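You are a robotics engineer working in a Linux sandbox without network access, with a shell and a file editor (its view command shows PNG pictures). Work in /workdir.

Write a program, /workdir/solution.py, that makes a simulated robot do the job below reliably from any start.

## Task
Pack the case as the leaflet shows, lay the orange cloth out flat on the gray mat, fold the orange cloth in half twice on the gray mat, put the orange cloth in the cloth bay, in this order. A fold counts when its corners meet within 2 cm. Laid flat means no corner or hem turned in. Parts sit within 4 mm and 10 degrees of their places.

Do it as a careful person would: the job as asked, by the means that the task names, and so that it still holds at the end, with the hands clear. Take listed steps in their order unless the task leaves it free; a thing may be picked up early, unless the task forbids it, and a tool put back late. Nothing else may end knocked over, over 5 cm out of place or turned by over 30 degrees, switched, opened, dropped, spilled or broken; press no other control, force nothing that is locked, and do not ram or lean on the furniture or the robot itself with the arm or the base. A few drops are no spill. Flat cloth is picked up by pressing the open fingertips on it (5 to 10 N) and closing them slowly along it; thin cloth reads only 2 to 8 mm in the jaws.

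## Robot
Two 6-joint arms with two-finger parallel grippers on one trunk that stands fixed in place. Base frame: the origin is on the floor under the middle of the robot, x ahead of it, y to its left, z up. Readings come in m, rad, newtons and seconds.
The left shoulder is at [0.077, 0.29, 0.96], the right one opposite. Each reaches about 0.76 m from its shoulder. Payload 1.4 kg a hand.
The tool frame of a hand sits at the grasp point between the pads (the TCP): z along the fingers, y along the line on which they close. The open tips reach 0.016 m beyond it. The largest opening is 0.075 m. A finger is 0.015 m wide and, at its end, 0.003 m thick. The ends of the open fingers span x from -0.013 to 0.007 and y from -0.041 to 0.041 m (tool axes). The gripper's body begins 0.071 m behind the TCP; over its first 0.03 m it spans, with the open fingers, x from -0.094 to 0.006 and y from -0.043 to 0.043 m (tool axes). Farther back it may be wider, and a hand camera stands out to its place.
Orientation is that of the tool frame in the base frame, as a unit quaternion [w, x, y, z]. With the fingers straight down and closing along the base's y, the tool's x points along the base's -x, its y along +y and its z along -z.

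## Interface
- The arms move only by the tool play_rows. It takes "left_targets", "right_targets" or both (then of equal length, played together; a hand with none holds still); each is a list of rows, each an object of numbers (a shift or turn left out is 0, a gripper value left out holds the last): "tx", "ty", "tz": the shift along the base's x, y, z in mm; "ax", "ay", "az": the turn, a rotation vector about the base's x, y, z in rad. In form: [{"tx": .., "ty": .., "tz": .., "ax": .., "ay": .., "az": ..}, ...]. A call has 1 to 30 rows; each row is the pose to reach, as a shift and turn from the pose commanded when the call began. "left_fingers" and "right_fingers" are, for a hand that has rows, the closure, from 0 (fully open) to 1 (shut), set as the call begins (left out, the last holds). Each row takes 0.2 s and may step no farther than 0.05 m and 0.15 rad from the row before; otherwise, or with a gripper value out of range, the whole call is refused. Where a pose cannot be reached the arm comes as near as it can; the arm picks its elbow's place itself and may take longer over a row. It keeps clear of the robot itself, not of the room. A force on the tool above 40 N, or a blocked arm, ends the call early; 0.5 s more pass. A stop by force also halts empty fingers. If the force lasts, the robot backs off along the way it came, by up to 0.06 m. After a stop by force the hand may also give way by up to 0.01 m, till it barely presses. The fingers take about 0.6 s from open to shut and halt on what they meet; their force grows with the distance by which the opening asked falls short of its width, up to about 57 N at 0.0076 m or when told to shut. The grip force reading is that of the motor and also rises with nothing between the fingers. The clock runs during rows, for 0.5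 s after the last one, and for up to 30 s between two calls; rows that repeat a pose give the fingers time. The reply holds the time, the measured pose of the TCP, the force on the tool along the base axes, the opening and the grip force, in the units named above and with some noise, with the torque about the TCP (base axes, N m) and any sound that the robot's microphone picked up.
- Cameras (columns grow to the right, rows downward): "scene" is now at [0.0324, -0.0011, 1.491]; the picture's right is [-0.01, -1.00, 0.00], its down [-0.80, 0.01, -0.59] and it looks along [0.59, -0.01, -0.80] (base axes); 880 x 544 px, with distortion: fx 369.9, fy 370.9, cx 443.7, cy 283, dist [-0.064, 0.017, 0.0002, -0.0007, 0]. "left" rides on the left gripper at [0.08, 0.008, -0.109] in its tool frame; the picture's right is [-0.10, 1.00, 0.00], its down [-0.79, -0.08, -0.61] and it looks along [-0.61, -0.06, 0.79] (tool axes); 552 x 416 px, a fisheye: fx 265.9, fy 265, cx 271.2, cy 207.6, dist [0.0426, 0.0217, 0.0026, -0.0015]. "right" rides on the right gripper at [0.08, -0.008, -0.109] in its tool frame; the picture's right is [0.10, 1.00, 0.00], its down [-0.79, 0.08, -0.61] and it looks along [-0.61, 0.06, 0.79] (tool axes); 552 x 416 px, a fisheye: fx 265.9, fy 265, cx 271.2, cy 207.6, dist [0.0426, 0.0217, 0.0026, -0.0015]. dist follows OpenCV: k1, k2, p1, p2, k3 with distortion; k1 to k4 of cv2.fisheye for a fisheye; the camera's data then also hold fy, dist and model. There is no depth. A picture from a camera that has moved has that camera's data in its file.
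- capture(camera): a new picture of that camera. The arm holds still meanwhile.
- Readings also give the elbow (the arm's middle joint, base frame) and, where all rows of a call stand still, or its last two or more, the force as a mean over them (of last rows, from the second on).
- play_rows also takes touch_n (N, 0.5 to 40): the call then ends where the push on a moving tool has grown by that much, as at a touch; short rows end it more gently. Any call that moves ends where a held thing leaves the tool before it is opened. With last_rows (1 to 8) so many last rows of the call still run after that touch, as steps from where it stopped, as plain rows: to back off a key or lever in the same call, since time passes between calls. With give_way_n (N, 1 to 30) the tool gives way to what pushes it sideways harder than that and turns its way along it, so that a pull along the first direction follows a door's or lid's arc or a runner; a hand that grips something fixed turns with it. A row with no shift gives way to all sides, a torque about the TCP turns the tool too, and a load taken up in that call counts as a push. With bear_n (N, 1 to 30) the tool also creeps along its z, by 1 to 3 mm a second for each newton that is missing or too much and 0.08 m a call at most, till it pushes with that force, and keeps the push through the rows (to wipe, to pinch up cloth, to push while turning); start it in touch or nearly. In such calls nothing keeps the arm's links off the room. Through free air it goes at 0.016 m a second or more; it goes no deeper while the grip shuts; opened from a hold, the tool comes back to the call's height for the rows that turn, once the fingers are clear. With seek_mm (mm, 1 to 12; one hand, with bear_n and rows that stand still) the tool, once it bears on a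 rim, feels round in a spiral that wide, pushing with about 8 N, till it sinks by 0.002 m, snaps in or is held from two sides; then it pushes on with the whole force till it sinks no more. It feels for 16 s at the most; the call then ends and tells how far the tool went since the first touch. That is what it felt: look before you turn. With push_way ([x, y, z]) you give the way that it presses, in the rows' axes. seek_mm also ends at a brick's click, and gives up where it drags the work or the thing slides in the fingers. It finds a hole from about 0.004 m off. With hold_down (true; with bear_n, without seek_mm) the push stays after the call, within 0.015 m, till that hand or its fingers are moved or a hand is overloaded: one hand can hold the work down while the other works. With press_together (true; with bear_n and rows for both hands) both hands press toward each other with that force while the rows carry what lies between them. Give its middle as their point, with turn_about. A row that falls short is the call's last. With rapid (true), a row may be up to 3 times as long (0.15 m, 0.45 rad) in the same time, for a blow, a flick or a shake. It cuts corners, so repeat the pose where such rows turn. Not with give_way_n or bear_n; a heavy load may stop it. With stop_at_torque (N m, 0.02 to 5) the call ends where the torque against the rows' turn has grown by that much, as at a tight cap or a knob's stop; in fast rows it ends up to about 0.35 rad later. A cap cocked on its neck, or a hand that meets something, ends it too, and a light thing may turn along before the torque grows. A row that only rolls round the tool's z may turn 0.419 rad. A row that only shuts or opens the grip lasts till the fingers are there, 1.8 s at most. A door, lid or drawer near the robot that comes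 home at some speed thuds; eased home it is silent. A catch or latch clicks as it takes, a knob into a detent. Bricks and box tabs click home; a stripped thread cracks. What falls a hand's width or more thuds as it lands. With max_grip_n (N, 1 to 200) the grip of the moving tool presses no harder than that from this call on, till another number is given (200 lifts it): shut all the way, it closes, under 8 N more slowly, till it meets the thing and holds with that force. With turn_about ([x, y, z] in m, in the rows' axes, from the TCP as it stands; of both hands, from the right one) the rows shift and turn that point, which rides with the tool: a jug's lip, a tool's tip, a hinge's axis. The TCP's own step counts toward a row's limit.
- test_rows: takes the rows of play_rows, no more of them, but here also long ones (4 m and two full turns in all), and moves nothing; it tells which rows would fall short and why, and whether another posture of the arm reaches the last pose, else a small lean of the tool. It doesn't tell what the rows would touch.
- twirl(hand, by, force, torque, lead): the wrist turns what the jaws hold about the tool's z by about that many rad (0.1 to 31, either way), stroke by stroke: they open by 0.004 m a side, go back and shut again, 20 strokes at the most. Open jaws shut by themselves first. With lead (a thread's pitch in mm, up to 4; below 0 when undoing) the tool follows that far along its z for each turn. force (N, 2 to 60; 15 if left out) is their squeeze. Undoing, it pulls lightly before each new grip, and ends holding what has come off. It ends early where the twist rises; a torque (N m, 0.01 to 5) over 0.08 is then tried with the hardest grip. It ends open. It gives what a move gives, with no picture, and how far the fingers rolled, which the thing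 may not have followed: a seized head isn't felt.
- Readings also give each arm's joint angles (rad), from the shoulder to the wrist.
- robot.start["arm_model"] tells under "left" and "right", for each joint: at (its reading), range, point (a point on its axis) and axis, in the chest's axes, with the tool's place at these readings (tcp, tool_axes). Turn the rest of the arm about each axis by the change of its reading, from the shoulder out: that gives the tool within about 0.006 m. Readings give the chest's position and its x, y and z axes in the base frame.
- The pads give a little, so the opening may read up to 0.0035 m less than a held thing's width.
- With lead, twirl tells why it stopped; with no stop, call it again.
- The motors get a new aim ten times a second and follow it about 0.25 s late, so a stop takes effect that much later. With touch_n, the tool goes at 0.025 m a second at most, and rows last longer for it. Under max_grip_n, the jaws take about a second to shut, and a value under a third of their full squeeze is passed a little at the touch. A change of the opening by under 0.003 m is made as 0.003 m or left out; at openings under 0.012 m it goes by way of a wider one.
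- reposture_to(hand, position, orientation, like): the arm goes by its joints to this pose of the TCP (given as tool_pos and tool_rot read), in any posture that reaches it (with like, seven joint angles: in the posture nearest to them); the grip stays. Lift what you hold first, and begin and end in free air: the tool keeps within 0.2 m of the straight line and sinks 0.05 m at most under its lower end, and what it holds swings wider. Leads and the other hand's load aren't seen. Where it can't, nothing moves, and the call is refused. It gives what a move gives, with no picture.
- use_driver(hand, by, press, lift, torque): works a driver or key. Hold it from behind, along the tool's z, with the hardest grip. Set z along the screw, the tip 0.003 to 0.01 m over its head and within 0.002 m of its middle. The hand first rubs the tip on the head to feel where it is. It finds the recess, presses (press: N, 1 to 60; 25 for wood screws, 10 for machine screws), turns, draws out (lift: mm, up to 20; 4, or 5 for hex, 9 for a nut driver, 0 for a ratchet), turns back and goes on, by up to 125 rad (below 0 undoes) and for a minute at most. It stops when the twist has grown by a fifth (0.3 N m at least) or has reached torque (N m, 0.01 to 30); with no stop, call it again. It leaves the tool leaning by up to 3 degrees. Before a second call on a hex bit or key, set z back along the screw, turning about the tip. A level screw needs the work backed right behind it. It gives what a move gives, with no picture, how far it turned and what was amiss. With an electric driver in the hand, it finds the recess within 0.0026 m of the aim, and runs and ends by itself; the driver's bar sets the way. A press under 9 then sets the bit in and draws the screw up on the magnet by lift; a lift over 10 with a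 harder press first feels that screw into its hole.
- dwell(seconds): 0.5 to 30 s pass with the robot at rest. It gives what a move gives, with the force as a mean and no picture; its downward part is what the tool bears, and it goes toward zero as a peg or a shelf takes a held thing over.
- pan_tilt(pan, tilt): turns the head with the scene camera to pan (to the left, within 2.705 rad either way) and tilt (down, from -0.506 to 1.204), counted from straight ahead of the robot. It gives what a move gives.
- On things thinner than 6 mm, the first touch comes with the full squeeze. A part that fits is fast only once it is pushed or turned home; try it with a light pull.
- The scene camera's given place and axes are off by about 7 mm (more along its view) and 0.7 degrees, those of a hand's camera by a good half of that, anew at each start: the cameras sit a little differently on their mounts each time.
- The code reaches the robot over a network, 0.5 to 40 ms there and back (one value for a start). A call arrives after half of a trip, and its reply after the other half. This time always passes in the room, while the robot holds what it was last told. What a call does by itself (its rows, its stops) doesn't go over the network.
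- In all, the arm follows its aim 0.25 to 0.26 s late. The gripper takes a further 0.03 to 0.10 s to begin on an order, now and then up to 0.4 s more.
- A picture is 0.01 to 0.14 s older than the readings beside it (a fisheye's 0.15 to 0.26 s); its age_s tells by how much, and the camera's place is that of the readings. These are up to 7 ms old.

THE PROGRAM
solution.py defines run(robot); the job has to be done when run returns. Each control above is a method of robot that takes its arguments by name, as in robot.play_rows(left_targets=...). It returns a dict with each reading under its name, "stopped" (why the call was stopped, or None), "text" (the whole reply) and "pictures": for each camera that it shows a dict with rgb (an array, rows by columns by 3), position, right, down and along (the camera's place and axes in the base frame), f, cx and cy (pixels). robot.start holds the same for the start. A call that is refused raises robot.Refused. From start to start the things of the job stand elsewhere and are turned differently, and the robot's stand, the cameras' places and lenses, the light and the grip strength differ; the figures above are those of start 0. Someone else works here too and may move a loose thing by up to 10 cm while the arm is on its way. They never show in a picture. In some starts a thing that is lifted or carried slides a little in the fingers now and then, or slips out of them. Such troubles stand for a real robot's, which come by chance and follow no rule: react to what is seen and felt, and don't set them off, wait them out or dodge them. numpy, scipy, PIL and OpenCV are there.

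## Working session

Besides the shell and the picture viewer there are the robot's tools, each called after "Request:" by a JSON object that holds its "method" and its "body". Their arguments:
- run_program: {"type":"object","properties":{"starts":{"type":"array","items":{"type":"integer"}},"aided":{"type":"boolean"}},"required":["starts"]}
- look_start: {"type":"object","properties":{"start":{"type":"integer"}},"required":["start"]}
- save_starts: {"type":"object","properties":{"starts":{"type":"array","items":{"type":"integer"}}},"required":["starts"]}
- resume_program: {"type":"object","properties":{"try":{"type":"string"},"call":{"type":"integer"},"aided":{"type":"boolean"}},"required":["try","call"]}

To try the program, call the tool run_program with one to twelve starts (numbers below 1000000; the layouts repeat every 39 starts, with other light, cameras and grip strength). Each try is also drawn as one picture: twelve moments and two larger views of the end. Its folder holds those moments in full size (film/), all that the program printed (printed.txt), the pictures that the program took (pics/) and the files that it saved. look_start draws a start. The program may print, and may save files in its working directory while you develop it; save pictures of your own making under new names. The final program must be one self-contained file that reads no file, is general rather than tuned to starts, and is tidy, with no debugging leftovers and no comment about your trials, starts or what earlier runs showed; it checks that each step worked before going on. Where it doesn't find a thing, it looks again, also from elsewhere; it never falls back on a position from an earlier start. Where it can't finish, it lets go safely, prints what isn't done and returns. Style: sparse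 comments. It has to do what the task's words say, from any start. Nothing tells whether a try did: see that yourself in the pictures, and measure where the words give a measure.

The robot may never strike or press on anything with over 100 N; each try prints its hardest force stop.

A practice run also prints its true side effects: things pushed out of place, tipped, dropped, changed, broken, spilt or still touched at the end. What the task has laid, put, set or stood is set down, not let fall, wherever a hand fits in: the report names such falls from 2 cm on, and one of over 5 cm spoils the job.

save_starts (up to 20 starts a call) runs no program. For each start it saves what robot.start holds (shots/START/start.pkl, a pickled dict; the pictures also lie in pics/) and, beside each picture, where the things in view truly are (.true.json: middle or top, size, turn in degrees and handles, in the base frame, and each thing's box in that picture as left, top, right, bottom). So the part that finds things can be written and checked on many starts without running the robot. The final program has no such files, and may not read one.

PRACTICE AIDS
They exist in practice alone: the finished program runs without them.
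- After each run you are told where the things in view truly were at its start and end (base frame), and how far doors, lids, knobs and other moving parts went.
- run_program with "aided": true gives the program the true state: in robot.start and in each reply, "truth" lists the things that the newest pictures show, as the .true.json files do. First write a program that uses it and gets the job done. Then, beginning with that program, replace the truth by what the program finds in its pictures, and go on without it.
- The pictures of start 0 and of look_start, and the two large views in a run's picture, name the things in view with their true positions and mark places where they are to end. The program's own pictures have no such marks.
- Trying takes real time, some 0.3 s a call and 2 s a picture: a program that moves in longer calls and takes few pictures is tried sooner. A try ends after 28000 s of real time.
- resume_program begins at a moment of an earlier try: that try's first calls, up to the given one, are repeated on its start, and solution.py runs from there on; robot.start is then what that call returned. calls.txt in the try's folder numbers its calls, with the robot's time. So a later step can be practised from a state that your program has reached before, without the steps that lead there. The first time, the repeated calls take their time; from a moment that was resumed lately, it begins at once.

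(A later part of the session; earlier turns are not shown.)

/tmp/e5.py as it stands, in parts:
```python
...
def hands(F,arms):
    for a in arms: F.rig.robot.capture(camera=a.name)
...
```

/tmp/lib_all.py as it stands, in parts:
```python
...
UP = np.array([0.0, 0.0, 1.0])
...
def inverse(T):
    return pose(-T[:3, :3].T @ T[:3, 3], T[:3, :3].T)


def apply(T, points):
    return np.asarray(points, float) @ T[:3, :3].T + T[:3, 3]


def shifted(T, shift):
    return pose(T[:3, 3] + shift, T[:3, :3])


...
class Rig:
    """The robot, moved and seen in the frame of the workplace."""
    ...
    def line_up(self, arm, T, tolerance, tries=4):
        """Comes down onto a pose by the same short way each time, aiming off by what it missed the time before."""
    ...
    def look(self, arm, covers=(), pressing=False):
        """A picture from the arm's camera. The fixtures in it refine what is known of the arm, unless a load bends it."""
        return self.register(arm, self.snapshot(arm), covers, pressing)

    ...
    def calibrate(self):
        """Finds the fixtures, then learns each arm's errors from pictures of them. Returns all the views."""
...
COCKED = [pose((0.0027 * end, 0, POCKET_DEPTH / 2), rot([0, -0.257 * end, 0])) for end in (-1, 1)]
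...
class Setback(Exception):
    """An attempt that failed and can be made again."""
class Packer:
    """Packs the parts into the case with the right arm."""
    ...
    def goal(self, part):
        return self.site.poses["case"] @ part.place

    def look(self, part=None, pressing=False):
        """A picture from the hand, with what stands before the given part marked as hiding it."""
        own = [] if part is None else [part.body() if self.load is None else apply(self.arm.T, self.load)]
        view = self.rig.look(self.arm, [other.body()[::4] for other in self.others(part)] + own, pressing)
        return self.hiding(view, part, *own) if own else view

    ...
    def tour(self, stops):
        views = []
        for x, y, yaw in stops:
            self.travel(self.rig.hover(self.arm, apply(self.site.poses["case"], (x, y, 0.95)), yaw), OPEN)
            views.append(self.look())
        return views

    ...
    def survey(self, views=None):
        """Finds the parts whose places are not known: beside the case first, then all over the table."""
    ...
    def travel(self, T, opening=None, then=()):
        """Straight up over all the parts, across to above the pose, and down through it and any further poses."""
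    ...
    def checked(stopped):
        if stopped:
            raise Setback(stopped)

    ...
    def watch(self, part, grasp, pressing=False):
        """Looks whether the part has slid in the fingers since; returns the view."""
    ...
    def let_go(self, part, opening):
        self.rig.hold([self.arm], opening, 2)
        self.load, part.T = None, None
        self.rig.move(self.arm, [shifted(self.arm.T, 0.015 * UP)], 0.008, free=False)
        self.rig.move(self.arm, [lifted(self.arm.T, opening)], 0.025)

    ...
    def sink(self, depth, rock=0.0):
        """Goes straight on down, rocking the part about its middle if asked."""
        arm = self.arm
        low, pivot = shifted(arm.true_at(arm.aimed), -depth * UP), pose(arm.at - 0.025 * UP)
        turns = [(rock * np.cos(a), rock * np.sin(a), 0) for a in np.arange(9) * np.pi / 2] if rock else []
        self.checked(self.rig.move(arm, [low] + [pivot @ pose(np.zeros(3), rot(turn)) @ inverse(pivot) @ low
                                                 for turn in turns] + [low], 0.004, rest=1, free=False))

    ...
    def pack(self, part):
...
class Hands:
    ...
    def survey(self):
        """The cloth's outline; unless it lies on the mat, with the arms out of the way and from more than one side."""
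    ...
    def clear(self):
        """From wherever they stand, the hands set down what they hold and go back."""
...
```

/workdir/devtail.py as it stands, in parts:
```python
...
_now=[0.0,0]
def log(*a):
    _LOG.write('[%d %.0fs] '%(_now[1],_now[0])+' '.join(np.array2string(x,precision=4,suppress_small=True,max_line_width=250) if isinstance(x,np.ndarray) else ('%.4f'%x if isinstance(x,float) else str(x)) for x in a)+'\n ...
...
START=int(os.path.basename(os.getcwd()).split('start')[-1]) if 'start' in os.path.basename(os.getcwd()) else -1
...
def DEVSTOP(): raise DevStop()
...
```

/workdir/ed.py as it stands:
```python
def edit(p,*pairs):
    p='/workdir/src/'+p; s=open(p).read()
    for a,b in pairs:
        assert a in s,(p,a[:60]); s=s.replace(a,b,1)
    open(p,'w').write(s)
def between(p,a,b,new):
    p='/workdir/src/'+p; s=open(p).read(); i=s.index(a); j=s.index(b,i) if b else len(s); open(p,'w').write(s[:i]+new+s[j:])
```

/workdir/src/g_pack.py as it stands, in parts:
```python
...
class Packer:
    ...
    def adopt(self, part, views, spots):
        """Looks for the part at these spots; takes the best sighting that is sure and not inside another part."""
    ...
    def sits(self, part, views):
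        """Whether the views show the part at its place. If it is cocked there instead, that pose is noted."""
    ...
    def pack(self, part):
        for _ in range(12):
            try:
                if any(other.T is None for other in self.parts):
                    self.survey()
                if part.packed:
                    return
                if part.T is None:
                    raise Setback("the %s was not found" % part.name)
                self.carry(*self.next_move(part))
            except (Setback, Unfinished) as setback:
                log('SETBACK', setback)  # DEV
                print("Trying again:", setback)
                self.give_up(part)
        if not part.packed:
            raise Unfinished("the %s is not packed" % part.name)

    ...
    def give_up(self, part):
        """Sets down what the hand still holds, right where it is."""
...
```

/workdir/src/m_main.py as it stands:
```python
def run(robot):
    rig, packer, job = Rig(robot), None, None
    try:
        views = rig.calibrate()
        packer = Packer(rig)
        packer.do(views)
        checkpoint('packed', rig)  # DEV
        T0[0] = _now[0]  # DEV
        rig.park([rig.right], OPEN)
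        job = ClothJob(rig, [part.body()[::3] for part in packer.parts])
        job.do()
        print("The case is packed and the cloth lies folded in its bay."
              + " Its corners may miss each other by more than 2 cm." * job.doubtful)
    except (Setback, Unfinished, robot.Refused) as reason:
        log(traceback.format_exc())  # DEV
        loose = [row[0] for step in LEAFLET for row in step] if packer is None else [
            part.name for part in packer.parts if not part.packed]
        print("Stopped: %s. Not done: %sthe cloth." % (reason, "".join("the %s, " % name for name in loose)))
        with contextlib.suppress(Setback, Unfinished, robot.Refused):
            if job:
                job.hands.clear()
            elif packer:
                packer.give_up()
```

```bash
cd /workdir && cat /tmp/sh.py; cat /tmp/pk.py; cat mk.sh; ls runs | tail -30; diff -r src src_059 | head -300
```

```text
import sys,re,glob,pickle
from dev import *
from multiprocessing import Pool
blk=Part(*LEAFLET[0][2])
def shares(vs,site):
    g=site.poses['case']@blk.place
    S=[Sighting(vs,site,blk.shape,g@w,spread(0.0012,0.03),above=FOAM_Z) for w in [np.eye(4),*COCKED]]
    return '%2.0f|%2.0f %2.0f'%tuple(100*s.fit.share for s in S)
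def one(d):
    V=pickle.load(open(d+'/views.pkl','rb')); site=Site.__new__(Site); site.__dict__.update(V['site']); out=d[5:]; L=open(d+'/log.txt').read()
    keys=sorted(k for k in V if k!='site'); first=int(re.search(r'\[(\d+) \d+s\] found',L)[1])
    out+='  empty '+shares([v for v in unpack_views([V[k] for k in keys if k<=first]) if getattr(v,'located',True)],site)
    for m in re.finditer(r'\[(\d+) \d+s\] down .*\n\[(\d+) \d+s\] sits splicing block',L): out+='  now '+shares(unpack_views([V[int(m[2])]]),site)
    for m in re.finditer(r'\[(\d+) \d+s\] missing',L): out+='  strays '+shares(unpack_views([V[k] for k in keys if k<=int(m[1])][-2:]),site)
    return out
with Pool(6) as p: print('\n'.join(p.map(one,sorted(glob.glob('runs/054_*')+glob.glob('runs/050_*')+glob.glob('runs/060_*')))))
LIMIT=270
_plook=Packer.look
def _pl(self,part=None,pressing=False):
    if _now[0]>LIMIT: DEVSTOP()
    v=_plook(self,part,pressing)
    if part is not None and self.load is not None and isinstance(part.shape,Block):
        T=v.tool@self.held; log('  BELIEF',(apply(T,part.shape.height/2*UP)-apply(self.goal(part),part.shape.height/2*UP))*1000,'tilt',T[2,:2],'tool z',v.tool[:3,2],'y',v.tool[:3,1])
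    return v
Packer.look=_pl
def experiment(robot):
    open('/workdir/NOTES.md').close()
    rig=Rig(robot); views=rig.calibrate(); P=Packer(rig); P.survey([v for v in views if getattr(v,'located',True)])
    for part in P.parts[:3]: P.pack(part)
    log('DONE')
#!/bin/bash
cat /workdir/src/[a-y]_*.py /workdir/devtail.py $1 > /workdir/solution.py; python3 -m py_compile /workdir/solution.py; date
058_start11
058_start14
058_start19
058_start25
058_start32
058_start33
058_start35
058_start4
058_start7
058_start8
059_start76
059_start77
059_start78
059_start79
059_start80
059_start81
059_start82
059_start83
059_start84
059_start85
059_start86
059_start87
060_start38
060_start43
060_start46
060_start77
060_start80
060_start82
060_start85
060_start87
diff -r src/e_find.py src_059/e_find.py
94,95d93
<     if site.floor(T[:3, 3]) == FOAM_Z and T[2, 3] < FOAM_Z - 0.004:  # The foam holds it as it is.
<         return [(T, spread(0.001, 0.02))]
diff -r src/g_pack.py src_059/g_pack.py
17,18d16
< # The block with one end in its slot and the other on the rim, counted from its place.
< COCKED = [pose((0.0027 * end, 0, POCKET_DEPTH / 2), rot([0, -0.257 * end, 0])) for end in (-1, 1)]
112c110
<                     if part.T is None and not self.sits(part, views) and part.T is None:
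---
>                     if part.T is None and not self.sits(part, views):
129c127
<         """Whether the views show the part at its place. If it is cocked there instead, that pose is noted."""
---
>         """Whether the views show the part at its place."""
131,138c129
<         ways = [np.eye(4), *COCKED] if isinstance(part.shape, Block) else [np.eye(4)]
<         seen, *cocked = (Sighting(views, self.site, part.shape, goal @ way, spread(0.0012, 0.03), above=FOAM_Z)
<                          for way in ways)
<         log('shares', np.array([(s.fit.share, s.colour) for s in (seen, *cocked)]).T.round(2).tolist()) if cocked else 0  # DEV
<         best = max(cocked, key=lambda sighting: sighting.fit.share, default=seen)
<         if best.fit.share > max(seen.fit.share + 0.06, 0.42):
<             part.T, part.packed = best.T, False
<             return False
---
>         seen = Sighting(views, self.site, part.shape, goal, spread(0.0012, 0.03), above=FOAM_Z)
273c264,265
<     def check_hold(self, part, grasp):
---
>     def watch(self, part, grasp, pressing=False):
>         """Looks whether the part has slid in the fingers since; returns the view."""
277,280d268
< 
<     def watch(self, part, grasp, pressing=False):
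<         """Looks whether the part has slid in the fingers since; returns the view."""
<         self.check_hold(part, grasp)
362d349
<         drifts = [np.zeros(3)]
364c351
<             aim = shifted(goal, (x * unit(np.cross(arm.T[:3, 1], UP)) + y * arm.T[:3, 1]) / 1000 - np.mean(drifts, 0))
---
>             aim = shifted(goal, (x * unit(np.cross(arm.T[:3, 1], UP)) + y * arm.T[:3, 1]) / 1000)
373,374d359
<             drifts.append(np.clip((arm.T @ self.held - aim)[:3, 3] * (1, 1, 0), -0.002, 0.002))
<             log('drift', drifts[-1] * 1000)  # DEV
379d363
<         self.check_hold(part, grasp)
398,409c382,383
<             self.put_back(part, grasp, origin)
< 
<     def put_back(self, part, grasp, origin):
<         """Frees the hand, if it still holds the part: where that stood, else at a free spot, else right where it is."""
<         if self.load is None:
<             return
<         spots = [self.standing(part.shape, spot, self.goal(part)[:3, :3]) for spot, _ in self.free_spots(part)]
<         for T in (spots if origin[2, 3] < self.site.floor(origin[:3, 3]) - 0.007 else [origin, origin]):
<             with contextlib.suppress(Setback, Unfinished):
<                 if self.load is not None:
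<                     self.set_down(part, grasp, T)
<         self.give_up(part)
---
>             if self.load is not None:
>                 self.set_down(part, grasp, origin)
424c398,399
<                 self.give_up(part)
---
>                 if self.load is not None:
>                     break
436c411
<             part.T = None if part.packed else part.T
---
>             part.T = None
450c425
<     def give_up(self, part):
---
>     def give_up(self):
456c431
<             self.let_go(part, OPEN)
---
>             self.let_go(self.parts[0], OPEN)
```

```bash
cd /workdir && cat > e_tmp.py <<'EOF'
from ed import *
edit('g_pack.py',
("""                print("Trying again:", setback)
                self.give_up(part)
""","""                print("Trying again:", setback)
            finally:
                self.give_up(part)
"""),
("""                    if part.T is None and not self.sits(part, views) and part.T is None:
                        self.adopt(part, views, spots)
""","""                    if part.T is None:
                        self.sits(part, views)
                    if part.T is None:
                        self.adopt(part, views, spots)
"""))
edit('m_main.py',
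("""        with contextlib.suppress(Setback, Unfinished, robot.Refused):
            if job:
                job.hands.clear()
            elif packer:
                packer.give_up()
""","""        if job:
            with contextlib.suppress(Setback, Unfinished, robot.Refused):
                job.hands.clear()
"""))
EOF
python3 e_tmp.py; sed -i "s#sorted(glob.glob('runs/054_\*')+glob.glob('runs/050_\*')+glob.glob('runs/060_\*'))#[d for d in sorted(glob.glob('runs/05[4-6]_*')+glob.glob('runs/060_*')) if os.path.exists(d+'/views.pkl') and 'found' in open(d+'/log.txt').read()]#; s/^import sys,/import os,sys,/; s/Pool(6)/Pool(2)/" /tmp/sh.py; cat py.sh; cat devtail.py | head -80; time timeout 240 ./py.sh /tmp/sh.py
```

```text
#!/bin/bash
cd /workdir; export OMP_NUM_THREADS=1 OPENBLAS_NUM_THREADS=1 OPENCV_FOR_THREADS_NUM=1; PYTHONPATH=$PYTHONPATH:/workdir exec python3 "$@"

# ---- dev only ----
import pickle, time as _time, traceback, os
_LOG=open('log.txt','w')
_now=[0.0,0]
def log(*a):
    _LOG.write('[%d %.0fs] '%(_now[1],_now[0])+' '.join(np.array2string(x,precision=4,suppress_small=True,max_line_width=250) if isinstance(x,np.ndarray) else ('%.4f'%x if isinstance(x,float) else str(x)) for x in a)+'\n'); _LOG.flush()
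KEEP=False
class Tap:
    def __init__(s,robot):
        s.r=robot; s.start=robot.start; s.Refused=robot.Refused; s.rec=[]; s.truth=robot.start.get('truth'); s.hook=None
    def __getattr__(s,n):
        f=getattr(s.r,n)
        def g(**k):
            _now[1]+=1
            r=f(**k); _now[0]=r.get('time',_now[0])
            if r.get('truth'): s.truth=r['truth']
            if r.get('stopped'): log('  STOP',r['stopped'][:250])
            for l in r.get('text','').split('\n'):
                if 'as far as the arm' in l and n!='test_rows': log('  SHORT',l[:200])
            s.rec.append((n,k,r if KEEP else {a:b for a,b in r.items() if a!='pictures'})); return r
        return g
def checkpoint(name,rig,**extra):
    rb=rig.robot; rig.robot=None
    try: pickle.dump((_now[1],dict(site=rig.site.__dict__,fix=rig.scene_fix,arms={n:{k:v for k,v in a.__dict__.items() if k!='chain'} for n,a in rig.arms.items()},start=rb.start0 if 'start0' in rb.__dict__ else rb.start,extra=extra)),open('cp_%s.pkl'%name,'wb'))
    finally: rig.robot=rb
    log('checkpoint',name,'call',_now[1])
def restore(robot,path):
    n,d=pickle.load(open(path,'rb')); now=robot.start; robot.start=d['start']; robot.start0=d['start']; rig=Rig(robot); _now[1]=n
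    rig.site=Site.__new__(Site); rig.site.__dict__.update(d['site']); rig.scene_fix=d['fix']
    for k,a in rig.arms.items():
        a.__dict__.update(d['arms'][k])
        if 'aimed' not in d['arms'][k]: a.rest_at(a.command)
    return rig,d['extra']
_V={}; _look=Rig.look; _scene=Rig.scene
def _keep(rig,v):
    d=pack_views([v])[0]; d['rgb']=cv2.imencode('.jpg',d['rgb'],[1,95])[1].tobytes(); d['blind']=np.packbits(d['blind']); _V[_now[1]]=d; _V['site']=rig.site.__dict__; return v
Rig.look=lambda self,*a,**k:_keep(self,_look(self,*a,**k))
Rig.scene=lambda self,*a,**k:_keep(self,_scene(self,*a,**k))
MAIN=run
def run(robot):
    robot=Tap(robot); t=_time.time()
    try: experiment(robot)
    except DevStop: log("DEVSTOP")
    except Exception:
        log(traceback.format_exc()); print(traceback.format_exc()[-600:])
    finally:
        log('wall',_time.time()-t); pickle.dump((robot.start,robot.rec),open('rec.pkl','wb')); pickle.dump(_V,open('views.pkl','wb'))
def pack_views(views): return [{k:v for k,v in w.__dict__.items() if k not in ('_tones','shades')} for w in views]
def unpack_views(ds):
    out=[]
    for d in ds:
        v=View.__new__(View); v.__dict__.update(d); v._tones={}; v.shades=None; out.append(v)
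        if isinstance(v.rgb,bytes): v.rgb=cv2.imdecode(np.frombuffer(v.rgb,np.uint8),1); v.blind=np.unpackbits(v.blind)[:v.height*v.width].reshape(v.height,v.width)>0
    return out
START=int(os.path.basename(os.getcwd()).split('start')[-1]) if 'start' in os.path.basename(os.getcwd()) else -1
def quick(robot):
    """calibration from the 008 runs, without the tour"""
    if not os.path.exists('/workdir/runs/008_start%d/cp_cal.pkl'%START):
        rig=Rig(robot); rig.calibrate(); T0[0]=_now[0]; return rig
    n,d=pickle.load(open('/workdir/runs/008_start%d/cp_cal.pkl'%START,'rb')); rig=Rig(robot)
    rig.site=Site.__new__(Site); rig.site.__dict__.update(d['site']); rig.scene_fix=d['fix']
    for k,a in rig.arms.items():
        for key in ('errors','cov','mount'): setattr(a,key,d['arms'][k][key])
    rig.go({arm: shifted(arm.T, (0, 0, max(0.0, 0.97 - arm.at[2]))) for arm in rig.arms.values()}, OPEN)
    rig.park(rig.arms.values()); rig.face(apply(rig.site.poses['mat'],(0,-0.06,TABLE_Z)))
    return rig
def true_cloth(rig,note=''):
    T=rig.robot.truth; m=[t for t in rig.robot.start.get('truth',T) if t['name']=='gray mat'][0]['top']
    c=[t for t in T if t['name']=='orange cloth']
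    if not c: log(note,'cloth not in truth'); return None,None
    c=c[0]; own=np.array(c['own_corners'])-(m[0],m[1],0)
    log(note,'TRUE open',c['lies_open'],'top',c['top_z'],'corners',(own-(0,0,TABLE_Z)).round(3).__mul__(1000).astype(int).tolist())
    D=np.sort(np.linalg.norm(own[:,None]-own,axis=2)[np.triu_indices(4,1)])
    if D[1]<0.06: log(note,'MEET',(D[D<0.1]*1000).round(1))
    M=rig.site.poses['mat']
    return apply(M,own),apply(M,np.array(c['centre'])-(m[0],m[1],0))
PICS=0
HOOK=None
def peek(H,note,arms=()):
054_start52  empty 10|23 19  now 67|28 48  strays 71|59 53
054_start53  empty  3|35 23  now 61|21 32  strays 61|44 47
054_start54  empty  0|27 28  now 54|42 48  strays 68|28 32
054_start55  empty 11|16 21  now 64|40 43  strays 66|51 49
054_start56  empty  1|34 18  now 68|48 52  strays 68|56 45
054_start57  empty 10|35 25  now 67|39 48  strays 64|63 62
054_start58  empty 12|22  9  now 59|29 29  strays 60|66 53
054_start59  empty  5|36 20  now 55|30 31  strays  8| 0  0
054_start60  empty  2|39 25  now 58|36 36  strays 58|45 38
054_start61  empty  3|36 20  now 58|40 44  strays 53|26 42
054_start62  empty  1|23 18  now 64|38 51  strays 55|38 31
054_start63  empty  1|30 18  now 68|35 38  strays 63|52 57
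056_start65  empty  0|23 17  now 60|42 51
056_start72  empty  0|25 17  now 73|51 50
060_start38  empty  1|25 17  now 64|29 41
060_start43  empty  6|35 21  now 63|31 30
060_start46  empty  9|20 27
060_start77  empty  3|26 21  now 58|41 51
060_start80  empty  0|33 20  now 63|36 57
060_start82  empty  4|36 23  now 60|42 48
060_start85  empty  9|18 22
060_start87  empty  0|33 21  now 66|36 32
real	0m4.439s
user	0m7.148s
sys	0m0.569s
```

```bash
cd /workdir && cat > /tmp/ck.py <<'EOF'
LIMIT=235
_plook=Packer.look
def _pl(self,part=None,pressing=False):
    if _now[0]>LIMIT: DEVSTOP()
    v=_plook(self,part,pressing)
    if part is not None and self.load is not None and isinstance(part.shape,Block):
        T=v.tool@self.held; log('  BELIEF',(apply(T,part.shape.height/2*UP)-apply(self.goal(part),part.shape.height/2*UP))*1000,'tilt',T[2,:2],'tool z',v.tool[:3,2],'y',v.tool[:3,1])
    return v
Packer.look=_pl
_ins=Packer.insert
_first=[True]
def _tr(self,note):
    log('TRUTH',note,[ {k:t[k] for k in t if k not in ('box','name')} for t in (self.rig.robot.truth or []) if t['name']=='splicing block'])
def _insert(self,part,grasp,goal):
    if not _first[0] or not isinstance(part.shape,Block): return _ins(self,part,grasp,goal)
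    _first[0]=False; arm=self.arm
    c=goal@shifted(COCKED[START%2],((2*(START%2)-1)*0.001,0,0))
    self.travel(shifted(c,0.028*UP)@inverse(self.held)); self.watch(part,grasp)
    self.checked(self.rig.line_up(arm,shifted(c,0.02*UP)@inverse(self.held),0.0009))
    self.checked(self.rig.line_up(arm,shifted(c,0.006*UP)@inverse(self.held),0.0012))
    self.sink(0.007); self.let_go(part,grasp.letting_go)
    ok=self.sits(part,[self.look()]); log('COCKTEST now',ok,part.T is not None); _tr(self,'now')
    views=self.tour([(-0.04,-0.09,-0.7),(-0.04,0.07,0.7)])
    part.T=None; ok=self.sits(part,views); log('COCKTEST strays',ok,part.T is not None); _tr(self,'strays')
    if ok: part.T,part.packed=c,False
    raise Setback('test')
Packer.insert=_insert
def experiment(robot):
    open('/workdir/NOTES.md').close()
    rig=Rig(robot); views=rig.calibrate(); P=Packer(rig); P.survey([v for v in views if getattr(v,'located',True)])
    P.pack(P.parts[2]); P.look(); _tr(P,'end')
    log('DONE')
EOF
./mk.sh /tmp/ck.py; grep -n "DEVSTOP" devtail.py | head; grep -h "sits splicing block" runs/060_*/log.txt | head -20
```

```text
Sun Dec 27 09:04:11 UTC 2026
44:    except DevStop: log("DEVSTOP")
86:def DEVSTOP(): raise DevStop()
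[96 163s] sits splicing block [ 0.1696 -0.4295 -0.3263  1.1055  0.9167  4.4003] 0.2526 0.6429 1.0000
[93 164s] sits splicing block [-0.6704  0.478  -0.3418 -1.9746 -7.1645 -1.0089] 0.5221 0.5952 1.0000
[104 168s] sits splicing block [-0.7641  0.0978 -0.033  -4.3347 -8.7045  1.6665] 0.2756 0.6662 1.0000
[104 171s] sits splicing block [-0.1962 -0.345  -0.232   4.2768 -2.8     6.0972] 0.1438 0.6900 1.0000
[117 210s] sits splicing block [ 0.4922 -0.5474 -0.3144  1.956   4.8346 -8.2228] 0.4582 0.5952 1.0000
[89 155s] sits splicing block [ 0.2966 -0.3592 -0.4322  3.6403  1.37   -0.6979] -0.2764 0.6638 1.0000
[97 174s] sits splicing block [ 0.3342 -0.4394 -0.8089 -4.7501  4.8472  2.6677] 0.2111 0.6894 1.9425
```

Request:
{"method": "run_program", "body": {"starts": [38,43,77,80,82,87], "aided": true}}

```text
start 38: the program ran to its end; ended at 238 s after 100 calls; force stops 0; side effects: none; picture: runs/061_start38/film.png
truly, at the start (base frame, m): splicing block middle [0.242, -0.442, 0.764], turned -81.0 degrees; leader roll middle [0.267, -0.328, 0.757], turned -71.0 degrees; leader roll middle [0.46, -0.516, 0.748], turned 61.0 degrees; splicing roll middle [0.317, -0.41, 0.757], turned -90.0 degrees; head brush middle [0.34, -0.459, 0.775], turned -100.0 degrees; oil bottle middle [0.37, -0.364, 0.786], turned -145.0 degrees; head cleaner bottle middle [0.477, -0.371, 0.787], turned -36.0 degrees; swab tube middle [0.327, -0.522, 0.779], turned -66.0 degrees; orange cloth middle [0.354, 0.149, 0.756], its own corners [[0.312, 0.244, 0.741], [0.357, 0.175, 0.74], [0.441, 0.103, 0.741], [0.264, 0.095, 0.741]], 29% lying open; gray mat top [0.345, 0.14, 0.74], turned -90.0 degrees; cloth bay top [0.408, -0.182, 0.753], turned -90.0 degrees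; tape care case middle [0.345, -0.182, 0.774], turned -90.0 degrees; case board middle [0.345, -0.26, 0.744], turned -90.0 degrees; case leaflet middle [0.652, 0.02, 0.873], turned -85.0 degrees
truly, at the end (base frame, m): splicing block middle [0.229, -0.239, 0.777], turned 90.0 degrees; leader roll middle [0.267, -0.328, 0.757], turned -71.0 degrees; leader roll middle [0.46, -0.516, 0.748], turned 61.0 degrees; splicing roll middle [0.317, -0.41, 0.757], turned -90.0 degrees; head brush middle [0.34, -0.459, 0.775], turned -100.0 degrees; oil bottle middle [0.37, -0.364, 0.786], turned -145.0 degrees; head cleaner bottle middle [0.477, -0.371, 0.787], turned -36.0 degrees; swab tube middle [0.327, -0.522, 0.779], turned -66.0 degrees; orange cloth middle [0.354, 0.149, 0.756], its own corners [[0.312, 0.244, 0.741], [0.357, 0.175, 0.74], [0.441, 0.103, 0.741], [0.264, 0.095, 0.741]], 29% lying open; gray mat top [0.345, 0.14, 0.74], turned -90.0 degrees; cloth bay top [0.409, -0.182, 0.753], turned -90.0 degrees; case board middle [0.345, -0.26, 0.744], turned -90.0 degrees; tape care case middle [0.345, -0.182, 0.774], turned -90.0 degrees; blue t-shirt middle [0.635, -0.446, 0.775], its own corners (two of the hem, then the upper outer ends) [[0.63, -0.527, 0.742], [0.612, -0.451, 0.741], [0.733, -0.43, 0.741], [0.562, -0.507, 0.743]], the middle of its top edge [0.688, -0.354, 0.742], 17% lying open
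Trying again: test
Trying again: the splicing block was not found
Trying again: the splicing block was not found

start 43: the program ran to its end; ended at 138 s after 73 calls; force stops 0; side effects: none; picture: runs/061_start43/film.png
truly, at the start (base frame, m): splicing block middle [0.289, -0.515, 0.761], turned -138.0 degrees; leader roll middle [0.519, -0.376, 0.757], turned -172.0 degrees; leader roll middle [0.383, -0.537, 0.748], turned 70.0 degrees; splicing roll middle [0.512, -0.541, 0.748], turned -126.0 degrees; head brush middle [0.44, -0.449, 0.784], turned -168.0 degrees; oil bottle middle [0.449, -0.583, 0.777], turned -101.0 degrees; head cleaner bottle middle [0.427, -0.373, 0.787], turned -105.0 degrees; swab tube middle [0.365, -0.408, 0.788], turned 50.0 degrees; orange cloth middle [0.349, 0.141, 0.754], its own corners [[0.34, 0.259, 0.741], [0.364, 0.176, 0.741], [0.417, 0.072, 0.741], [0.421, 0.143, 0.741]], 25% lying open; gray mat top [0.395, 0.09, 0.74], turned -90.0 degrees; cloth bay top [0.458, -0.232, 0.753], turned -90.0 degrees; case board middle [0.395, -0.31, 0.744], turned -90.0 degrees; tape care case middle [0.395, -0.232, 0.774], turned -90.0 degrees
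truly, at the end (base frame, m): splicing block middle [0.275, -0.291, 0.768], turned -89.0 degrees; leader roll middle [0.519, -0.376, 0.757], turned -172.0 degrees; leader roll middle [0.383, -0.537, 0.748], turned 70.0 degrees; splicing roll middle [0.512, -0.541, 0.748], turned -126.0 degrees; head brush middle [0.44, -0.449, 0.784], turned -168.0 degrees; head cleaner bottle middle [0.427, -0.373, 0.787], turned -105.0 degrees; swab tube middle [0.365, -0.408, 0.788], turned 50.0 degrees; orange cloth middle [0.349, 0.141, 0.754], its own corners [[0.34, 0.259, 0.741], [0.364, 0.176, 0.741], [0.417, 0.072, 0.741], [0.421, 0.143, 0.741]], 25% lying open; gray mat top [0.395, 0.09, 0.74], turned -90.0 degrees; cloth bay top [0.458, -0.232, 0.753], turned -90.0 degrees; tape care case middle [0.395, -0.232, 0.774], turned -90.0 degrees; case board middle [0.395, -0.31, 0.744], turned -90.0 degrees
Trying again: test

start 77: the program ran to its end; ended at 142 s after 76 calls; force stops 0; side effects: none; picture: runs/061_start77/film.png
truly, at the start (base frame, m): splicing block middle [0.242, -0.442, 0.764], turned -81.0 degrees; leader roll middle [0.267, -0.328, 0.757], turned -71.0 degrees; leader roll middle [0.46, -0.516, 0.748], turned 61.0 degrees; splicing roll middle [0.317, -0.41, 0.757], turned -90.0 degrees; head brush middle [0.34, -0.459, 0.775], turned -100.0 degrees; oil bottle middle [0.37, -0.364, 0.786], turned -145.0 degrees; head cleaner bottle middle [0.477, -0.371, 0.787], turned -36.0 degrees; swab tube middle [0.327, -0.522, 0.779], turned -66.0 degrees; orange cloth middle [0.354, 0.149, 0.756], its own corners [[0.312, 0.244, 0.741], [0.357, 0.175, 0.74], [0.441, 0.103, 0.741], [0.264, 0.095, 0.741]], 29% lying open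; gray mat top [0.345, 0.14, 0.74], turned -90.0 degrees; cloth bay top [0.408, -0.182, 0.753], turned -90.0 degrees; tape care case middle [0.345, -0.182, 0.774], turned -90.0 degrees; case board middle [0.345, -0.26, 0.744], turned -90.0 degrees; case leaflet middle [0.652, 0.02, 0.873], turned -85.0 degrees; blue t-shirt middle [0.635, -0.446, 0.775], its own corners (two of the hem, then the upper outer ends) [[0.63, -0.527, 0.742], [0.612, -0.451, 0.741], [0.733, -0.43, 0.741], [0.562, -0.507, 0.743]], the middle of its top edge [0.688, -0.354, 0.742], 17% lying open
truly, at the end (base frame, m): splicing block middle [0.226, -0.241, 0.768], turned 90.0 degrees; leader roll middle [0.267, -0.328, 0.757], turned -71.0 degrees; splicing roll middle [0.317, -0.41, 0.757], turned -90.0 degrees; oil bottle middle [0.37, -0.364, 0.786], turned -145.0 degrees; head cleaner bottle middle [0.477, -0.371, 0.787], turned -36.0 degrees; orange cloth middle [0.354, 0.149, 0.756], its own corners [[0.312, 0.244, 0.741], [0.357, 0.175, 0.74], [0.441, 0.103, 0.741], [0.264, 0.095, 0.741]], 29% lying open; gray mat top [0.345, 0.14, 0.74], turned -90.0 degrees; cloth bay top [0.408, -0.182, 0.753], turned -90.0 degrees; tape care case middle [0.345, -0.182, 0.774], turned -90.0 degrees; case board middle [0.345, -0.26, 0.744], turned -90.0 degrees
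Trying again: test

start 80: the program ran to its end; ended at 170 s after 111 calls; force stops 0; side effects: none; picture: runs/061_start80/film.png
truly, at the start (base frame, m): splicing block middle [0.448, -0.397, 0.764], turned -48.0 degrees; leader roll middle [0.485, -0.504, 0.748], turned -138.0 degrees; leader roll middle [0.38, -0.495, 0.748], turned 165.0 degrees; splicing roll middle [0.307, -0.44, 0.757], turned -14.0 degrees; head brush middle [0.379, -0.392, 0.784], turned 73.0 degrees; oil bottle middle [0.32, -0.354, 0.786], turned 80.0 degrees; head cleaner bottle middle [0.461, -0.328, 0.787], turned -90.0 degrees; swab tube middle [0.235, -0.524, 0.779], turned -110.0 degrees; orange cloth middle [0.361, 0.221, 0.756], its own corners [[0.362, 0.337, 0.741], [0.387, 0.263, 0.741], [0.438, 0.139, 0.741], [0.259, 0.183, 0.741]], 30% lying open; gray mat top [0.345, 0.14, 0.74], turned -90.0 degrees; cloth bay top [0.408, -0.182, 0.753], turned -90.0 degrees; tape care case middle [0.345, -0.182, 0.774], turned -90.0 degrees; case board middle [0.345, -0.26, 0.744], turned -90.0 degrees
truly, at the end (base frame, m): splicing block middle [0.227, -0.239, 0.768], turned 90.0 degrees; splicing roll middle [0.307, -0.44, 0.757], turned -14.0 degrees; head brush middle [0.379, -0.392, 0.784], turned 73.0 degrees; oil bottle middle [0.32, -0.354, 0.786], turned 80.0 degrees; head cleaner bottle middle [0.461, -0.328, 0.787], turned -90.0 degrees; swab tube middle [0.235, -0.524, 0.779], turned -110.0 degrees; orange cloth middle [0.361, 0.221, 0.756], its own corners [[0.362, 0.337, 0.741], [0.387, 0.263, 0.741], [0.438, 0.139, 0.741], [0.259, 0.183, 0.741]], 30% lying open; gray mat top [0.345, 0.14, 0.74], turned -90.0 degrees; cloth bay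 top [0.408, -0.182, 0.753], turned -90.0 degrees; tape care case middle [0.345, -0.182, 0.774], turned -90.0 degrees; case board middle [0.345, -0.26, 0.744], turned -90.0 degrees
Trying again: test

start 82: the program ran to its end; ended at 128 s after 68 calls; force stops 0; side effects: none; picture: runs/061_start82/film.png
truly, at the start (base frame, m): splicing block middle [0.289, -0.515, 0.761], turned -138.0 degrees; leader roll middle [0.519, -0.376, 0.757], turned -172.0 degrees; leader roll middle [0.383, -0.537, 0.748], turned 70.0 degrees; splicing roll middle [0.512, -0.541, 0.748], turned -126.0 degrees; head brush middle [0.44, -0.449, 0.784], turned -168.0 degrees; oil bottle middle [0.449, -0.583, 0.777], turned -101.0 degrees; head cleaner bottle middle [0.427, -0.373, 0.787], turned -105.0 degrees; swab tube middle [0.365, -0.408, 0.788], turned 50.0 degrees; orange cloth middle [0.349, 0.141, 0.754], its own corners [[0.34, 0.259, 0.741], [0.364, 0.176, 0.741], [0.417, 0.072, 0.741], [0.421, 0.143, 0.741]], 25% lying open; gray mat top [0.395, 0.09, 0.74], turned -90.0 degrees; cloth bay top [0.458, -0.232, 0.753], turned -90.0 degrees; case board middle [0.395, -0.31, 0.744], turned -90.0 degrees; tape care case middle [0.395, -0.232, 0.774], turned -90.0 degrees; case leaflet middle [0.729, 0.008, 0.873], turned -73.0 degrees
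truly, at the end (base frame, m): splicing block middle [0.275, -0.291, 0.768], turned -90.0 degrees; leader roll middle [0.519, -0.376, 0.757], turned -172.0 degrees; leader roll middle [0.383, -0.537, 0.748], turned 70.0 degrees; head brush middle [0.44, -0.449, 0.784], turned -168.0 degrees; head cleaner bottle middle [0.427, -0.373, 0.787], turned -105.0 degrees; swab tube middle [0.365, -0.408, 0.788], turned 50.0 degrees; orange cloth middle [0.349, 0.141, 0.754], its own corners [[0.34, 0.259, 0.741], [0.364, 0.176, 0.741], [0.417, 0.072, 0.741], [0.421, 0.143, 0.741]], 25% lying open; gray mat top [0.395, 0.09, 0.74], turned -90.0 degrees; cloth bay top [0.458, -0.232, 0.753], turned -90.0 degrees; tape care case middle [0.395, -0.232, 0.774], turned -90.0 degrees; case board middle [0.395, -0.31, 0.744], turned -90.0 degrees
Trying again: test

start 87: the program ran to its end; ended at 132 s after 74 calls; force stops 0; side effects: none; picture: runs/061_start87/film.png
truly, at the start (base frame, m): splicing block middle [0.489, -0.558, 0.755], turned -77.0 degrees; leader roll middle [0.381, -0.564, 0.748], turned 41.0 degrees; leader roll middle [0.272, -0.558, 0.748], turned 138.0 degrees; splicing roll middle [0.47, -0.383, 0.757], turned 163.0 degrees; head brush middle [0.35, -0.387, 0.784], turned -105.0 degrees; oil bottle middle [0.209, -0.446, 0.786], turned -150.0 degrees; head cleaner bottle middle [0.294, -0.384, 0.787], turned 141.0 degrees; swab tube middle [0.309, -0.463, 0.788], turned 141.0 degrees; orange cloth middle [0.372, 0.218, 0.756], its own corners [[0.36, 0.32, 0.741], [0.374, 0.24, 0.74], [0.439, 0.13, 0.741], [0.285, 0.199, 0.741]], 27% lying open; gray mat top [0.345, 0.09, 0.74], turned -90.0 degrees; cloth bay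 top [0.408, -0.232, 0.753], turned -90.0 degrees; case board middle [0.345, -0.31, 0.744], turned -90.0 degrees; tape care case middle [0.345, -0.232, 0.774], turned -90.0 degrees; case leaflet middle [0.654, -0.079, 0.873], turned -87.0 degrees
truly, at the end (base frame, m): splicing block middle [0.226, -0.291, 0.768], turned 90.0 degrees; leader roll middle [0.272, -0.558, 0.748], turned 138.0 degrees; splicing roll middle [0.47, -0.383, 0.757], turned 163.0 degrees; head brush middle [0.35, -0.387, 0.784], turned -105.0 degrees; oil bottle middle [0.209, -0.446, 0.786], turned -150.0 degrees; head cleaner bottle middle [0.294, -0.384, 0.787], turned 141.0 degrees; swab tube middle [0.309, -0.463, 0.788], turned 141.0 degrees; orange cloth middle [0.372, 0.218, 0.756], its own corners [[0.36, 0.32, 0.741], [0.374, 0.24, 0.74], [0.439, 0.13, 0.741], [0.285, 0.199, 0.741]], 27% lying open; gray mat top [0.345, 0.09, 0.74], turned -90.0 degrees; cloth bay top [0.409, -0.232, 0.753], turned -90.0 degrees; tape care case middle [0.345, -0.232, 0.774], turned -90.0 degrees; case board middle [0.345, -0.31, 0.744], turned -90.0 degrees
Trying again: a pose is out of the right arm's reach
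```

```bash
cd /workdir; for s in 38 43 77 80 82 87; do echo == $s; grep -v "found\|still" runs/061_start$s/log.txt | awk '/plan splicing block/{f=1} f' | grep "shares\|COCK\|TRUTH\|SETB\|sits\|plan\|grip\|DONE\|DEVSTOP\|down\|near" | cut -c1-330; done
```

```text
== 38
[26 49s] plan splicing block 0.8171 [[0.244, -0.432, 0.784, 0.0, -1.41], [0.228, -0.235, 0.79, 0.0, 1.572]] blocked 0
[28 76s] near splicing block [0.2766 0.2384 0.2551] 0.7692 0.5635 1.0000 True
[30 78s] near splicing block [ 0.1121 -2.2396 -0.0595] 0.7387 0.5714 1.0000 True
[34 84s] grip 0.0214 0.0220 55.5000 [-0.5842  0.9937 -0.3319  1.061   0.6523  4.9053]
[51 110s] shares [[0.25, 0.21, 0.24], [-0.32, -0.35, -0.39]]
[51 110s] COCKTEST now False False
[51 110s] TRUTH now [{'centre': [0.229, -0.239, 0.777], 'size': [0.068, 0.022, 0.03], 'yaw': 90.0, 'tilt': 46, 'foot_top_z': [0.759, 0.796]}]
[55 120s] shares [[0.34, 0.2, 0.25], [-0.61, -0.65, -0.64]]
[55 120s] COCKTEST strays False False
[55 120s] TRUTH strays [{'centre': [0.229, -0.239, 0.777], 'size': [0.068, 0.022, 0.03], 'yaw': 90.0, 'tilt': 46, 'foot_top_z': [0.759, 0.796]}]
[55 120s] SETBACK test
[63 138s] shares [[0.27, 0.25, 0.24], [-0.4, -0.36, -0.39]]
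[76 171s] shares [[0.22, 0.23, 0.2], [-0.61, -0.56, -0.55]]
[84 193s] shares [[0.29, 0.26, 0.26], [-0.43, -0.39, -0.43]]
[97 225s] shares [[0.23, 0.22, 0.21], [-0.62, -0.56, -0.57]]
[100 238s] DEVSTOP
== 43
[27 51s] plan splicing block 0.6676 [[0.291, -0.531, 0.779, 0.169, 0.728], [0.28, -0.3, 0.79, 0.0, -1.571]] blocked 0
[29 81s] near splicing block [-0.2641 -3.825  -4.748 ] 0.7642 0.5595 1.0000 True
[31 82s] near splicing block [-0.8745  1.9364  4.9848] 0.7226 0.4948 1.0000 True
[33 86s] grip 0.0214 0.0220 55.9000 [-0.5056  0.6567  0.8774 -4.0029  3.2678  4.5069]
[44 102s] shares [[0.54, 0.38, 0.37], [0.18, 0.2, 0.11]]
[44 102s] sits splicing block [-0.1577  0.0398 -0.14   -1.7576 -1.8512  8.8218] 0.1800 0.5357 1.0000
[44 102s] COCKTEST now True True
[44 102s] TRUTH now [{'centre': [0.276, -0.29, 0.777], 'size': [0.068, 0.022, 0.03], 'yaw': 91.0, 'tilt': 16, 'foot_top_z': [0.753, 0.8]}]
[48 110s] shares [[0.73, 0.64, 0.59], [-0.0, -0.01, -0.07]]
[48 110s] sits splicing block [-0.3771  0.0505 -0.0003 -0.1344 -4.8016  5.2238] -0.0037 0.7349 0.9498
[48 110s] COCKTEST strays True True
[48 110s] TRUTH strays [{'centre': [0.276, -0.29, 0.777], 'size': [0.068, 0.022, 0.03], 'yaw': 91.0, 'tilt': 16, 'foot_top_z': [0.753, 0.8]}]
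[48 110s] SETBACK test
[50 110s] plan splicing block 0.7038 [[0.28, -0.3, 0.796, 0.107, 1.571], [0.28, -0.299, 0.79, 0.15, -1.571]] blocked 0
[52 113s] near splicing block [-0.4114 -0.0267 -0.2041] -0.0588 0.5357 1.0000 True
[54 114s] near splicing block [-0.5105  0.1546 -0.1864] -0.0143 0.5476 1.0000 True
[56 118s] grip 0.0214 0.0220 55.8000 [ 0.0251 -1.1681 -0.7494  3.365   4.9616  0.5731]
[68 135s] down 0.1349 0.1584 [-0.37  1.43  4.58]
[72 138s] shares [[0.77, 0.46, 0.46], [0.39, 0.22, 0.25]]
[72 138s] sits splicing block [-0.4081  0.0237 -0.2282  9.1224 -4.0169  3.6444] 0.3868 0.7738 1.0000
[73 138s] TRUTH end [{'centre': [0.275, -0.291, 0.768], 'size': [0.068, 0.022, 0.03], 'yaw': -89.0, 'tilt': 0, 'foot_top_z': [0.753, 0.783]}]
[73 138s] DONE
== 77
[26 49s] plan splicing block 1.8015 [[0.242, -0.434, 0.784, 0.0, -1.408], [0.225, -0.237, 0.79, 0.0, 1.574]] blocked 0
[28 78s] near splicing block [ 0.6878 -1.3898  0.2669] 0.7692 0.5952 1.0000 True
[30 79s] near splicing block [-0.2627 -0.126   0.0256] 0.7633 0.5595 1.0000 True
[32 83s] grip 0.0213 0.0220 55.3000 [-0.7877  1.4412  0.5416  2.0432  3.0302  3.8525]
[48 108s] shares [[0.6, 0.5, 0.5], [0.52, 0.39, 0.5]]
[48 108s] sits splicing block [ -0.901    0.0113  -0.009    1.5276 -10.4059   2.2684] 0.5247 0.5990 1.0000
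[48 108s] COCKTEST now True True
[48 108s] TRUTH now [{'centre': [0.225, -0.24, 0.777], 'size': [0.068, 0.022, 0.03], 'yaw': 90.0, 'tilt': 16, 'foot_top_z': [0.753, 0.8]}]
[52 118s] shares [[0.59, 0.58, 0.84], [0.52, 0.54, 0.71]]
[52 118s] COCKTEST strays False True
[52 118s] TRUTH strays [{'centre': [0.225, -0.24, 0.777], 'size': [0.068, 0.022, 0.03], 'yaw': 90.0, 'tilt': 16, 'foot_top_z': [0.753, 0.8]}]
[52 118s] SETBACK test
[54 118s] plan splicing block 3.8310 [[0.225, -0.243, 0.795, 0.255, 1.576], [0.225, -0.237, 0.79, 0.0, 1.574]] blocked 0
[56 121s] near splicing block [-0.227   0.4921  0.05  ] 0.5819 0.5000 1.0000 True
[58 122s] near splicing block [-0.0604  0.0058 -0.31  ] -0.1145 0.6269 1.0000 True
[62 129s] grip 0.0213 0.0220 55.3000 [-0.2534 -1.4969 -0.7555 -2.5801 -2.1392 -0.4872]
[71 139s] down 0.5411 0.6285 [-0.51  1.58  4.31]
[75 142s] shares [[0.62, 0.4, 0.49], [0.32, 0.08, 0.17]]
[75 142s] sits splicing block [ 0.128  -0.2641 -0.1546  4.793   1.2384  2.4047] 0.3224 0.6190 1.0000
[76 142s] TRUTH end [{'centre': [0.226, -0.241, 0.768], 'size': [0.068, 0.022, 0.03], 'yaw': 90.0, 'tilt': 0, 'foot_top_z': [0.753, 0.783]}]
[76 142s] DONE
== 80
[26 49s] plan splicing block 0.5742 [[0.451, -0.397, 0.784, 0.0, -0.836], [0.23, -0.243, 0.79, 0.0, 1.573]] blocked 0
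[28 75s] near splicing block [-0.4816  1.0468  0.1579] 0.7692 0.5603 1.0000 True
[30 77s] near splicing block [ 1.9968 -1.8933 -0.013 ] 0.7692 0.4167 1.0000 False
[32 80s] grip 0.0213 0.0220 55.0000 [-0.5106 -0.3739 -0.195   4.818  -1.0618  5.9335]
[44 97s] shares [[0.62, 0.49, 0.51], [-0.2, -0.31, -0.07]]
[44 97s] sits splicing block [-0.7065 -0.1365 -0.0725 -0.5407 -8.0874 -1.4208] -0.2005 0.6232 1.0000
[44 97s] COCKTEST now False False
[44 97s] TRUTH now [{'centre': [0.225, -0.241, 0.777], 'size': [0.068, 0.022, 0.03], 'yaw': 90.0, 'tilt': 16, 'foot_top_z': [0.753, 0.801]}]
[48 108s] shares [[0.73, 0.47, 0.57], [-0.14, -0.27, -0.2]]
[48 108s] sits splicing block [-0.3099  0.2821 -0.0703 -2.5391 -4.0085  2.6707] -0.1420 0.7294 1.0766
[48 108s] COCKTEST strays True True
[48 108s] TRUTH strays [{'centre': [0.225, -0.241, 0.777], 'size': [0.068, 0.022, 0.03], 'yaw': 90.0, 'tilt': 16, 'foot_top_z': [0.753, 0.801]}]
[48 108s] SETBACK test
[50 108s] plan splicing block 0.9926 [[0.23, -0.24, 0.796, 0.107, 1.573], [0.23, -0.245, 0.79, 0.15, 1.573]] blocked 2
[52 108s] plan splicing block 1.1180 [[0.23, -0.238, 0.796, 0.257, 1.573], [0.23, -0.243, 0.79, 0.0, 1.573]] blocked 2
[54 108s] plan splicing block 1.3364 [[0.23, -0.24, 0.798, 0.043, 1.573], [0.23, -0.246, 0.791, 0.3, 1.573]] blocked 1
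[56 108s] plan splicing block 1.7179 [[0.23, -0.241, 0.797, 0.163, 1.573], [0.23, -0.247, 0.79, 0.42, 1.573]] blocked 0
[58 111s] near splicing block [-0.5614  0.4182  0.0421] 0.0257 0.5786 1.0000 True
[60 113s] near splicing block [-0.0741 -0.0308 -0.1888] -0.0757 0.4524 1.0000 True
[63 118s] grip 0.0213 0.0220 55.1000 [ 0.3642 -1.3488 -0.2277 -4.6179  0.455   4.0897]
[106 166s] down 0.8029 1.0606 [-0.08 -0.01  5.51]
[110 170s] shares [[0.63, 0.33, 0.43], [0.19, 0.13, -0.0]]
[110 170s] sits splicing block [ 0.3767  0.0687 -0.0294 -9.6139  4.0893  1.6712] 0.1950 0.6328 1.0000
[111 170s] TRUTH end [{'centre': [0.227, -0.239, 0.768], 'size': [0.068, 0.022, 0.03], 'yaw': 90.0, 'tilt': 0, 'foot_top_z': [0.753, 0.783]}]
[111 170s] DONE
== 82
[26 48s] plan splicing block 0.6221 [[0.283, -0.51, 0.779, 0.157, 0.726], [0.273, -0.284, 0.79, 0.0, 1.564]] blocked 0
[28 80s] near splicing block [ 1.2896 -0.789  -4.4081] 0.7590 0.4087 1.0000 True
[30 82s] near splicing block [-3.1776  0.3509  5.2337] 0.6838 0.4604 1.0000 True
[32 85s] grip 0.0213 0.0220 56.2000 [-0.0573  0.0359  1.0764 -4.8632  2.5968  4.4188]
[43 99s] shares [[0.73, 0.52, 0.54], [0.31, 0.19, 0.32]]
[43 99s] sits splicing block [-0.5542  0.3042  0.0646 -2.0871 -6.1612  2.6545] 0.3086 0.7294 1.0000
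[43 99s] COCKTEST now True True
[43 99s] TRUTH now [{'centre': [0.275, -0.291, 0.777], 'size': [0.068, 0.022, 0.03], 'yaw': -89.0, 'tilt': 16, 'foot_top_z': [0.753, 0.801]}]
[47 109s] shares [[0.69, 0.58, 0.61], [0.17, 0.15, 0.07]]
[47 109s] sits splicing block [-0.3611 -0.0619 -0.0078  0.713  -4.397   6.084 ] 0.1710 0.6875 0.9750
[47 109s] COCKTEST strays True True
[47 109s] TRUTH strays [{'centre': [0.275, -0.291, 0.777], 'size': [0.068, 0.022, 0.03], 'yaw': -89.0, 'tilt': 16, 'foot_top_z': [0.753, 0.801]}]
[47 109s] SETBACK test
[49 109s] plan splicing block 0.6491 [[0.273, -0.28, 0.796, 0.107, 1.564], [0.273, -0.285, 0.79, 0.15, 1.564]] blocked 0
[51 112s] near splicing block [-0.5319 -0.458  -0.2677] 0.3940 0.6071 1.0000 True
[53 113s] near splicing block [-0.1588  0.0293 -0.2536] 0.4745 0.4762 1.0000 True
[55 116s] grip 0.0213 0.0220 55.9000 [ 0.2263 -2.279  -1.2829 -7.9096 -4.2469  2.6643]
[63 124s] down 0.9057 0.8528 [-0.04  1.33  3.27]
[67 128s] shares [[0.64, 0.42, 0.46], [0.16, -0.04, 0.01]]
[67 128s] sits splicing block [-0.5025 -0.5542 -0.3422  4.7622 -6.3836  1.0949] 0.1626 0.6429 1.0000
[68 128s] TRUTH end [{'centre': [0.275, -0.291, 0.768], 'size': [0.068, 0.022, 0.03], 'yaw': -90.0, 'tilt': 0, 'foot_top_z': [0.753, 0.783]}]
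[68 128s] DONE
== 87
[26 49s] plan splicing block 1.3981 [[0.494, -0.525, 0.776, 0.3, -1.336], [0.231, -0.269, 0.791, 0.3, 1.577]] blocked 1
[28 49s] plan splicing block 1.7143 [[0.494, -0.525, 0.776, 0.3, -1.336], [0.231, -0.26, 0.791, 0.3, -1.564]] blocked 0
[30 78s] near splicing block [ 5.3646 -1.9449  0.0215] 0.7692 0.5119 1.0000 False
[32 79s] near splicing block [0.0974 0.0433 0.0414] 0.7692 0.5833 1.0000 False
[37 87s] grip 0.0213 0.0220 60.1000 [ 0.9979 -0.4898  0.467  -0.768  -0.8959  2.488 ]
[48 101s] SETBACK a pose is out of the right arm's reach
[50 101s] plan splicing block 1.6080 [[0.5, -0.527, 0.776, 0.301, -1.338], [0.231, -0.269, 0.791, 0.3, 1.577]] blocked 0
[52 103s] near splicing block [-1.2819  1.176  -0.0165] 0.7692 0.6905 1.0000 False
[54 105s] near splicing block [-1.2007  1.0457 -0.0232] 0.7692 0.5357 1.0000 False
[58 111s] grip 0.0214 0.0220 60.2000 [-0.9104  1.0602 -2.2829  3.8714 -1.6978  3.1964]
[69 128s] down 0.3044 0.6256 [0.06 1.7  0.82]
[73 132s] shares [[0.71, 0.31, 0.37], [-0.14, -0.17, -0.19]]
[73 132s] sits splicing block [-0.2988 -0.3736 -0.3918  7.6997 -4.3179 -0.9643] -0.1409 0.7137 1.0000
[74 132s] TRUTH end [{'centre': [0.226, -0.291, 0.768], 'size': [0.068, 0.022, 0.03], 'yaw': 90.0, 'tilt': 0, 'foot_top_z': [0.753, 0.783]}]
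[74 132s] DONE
```

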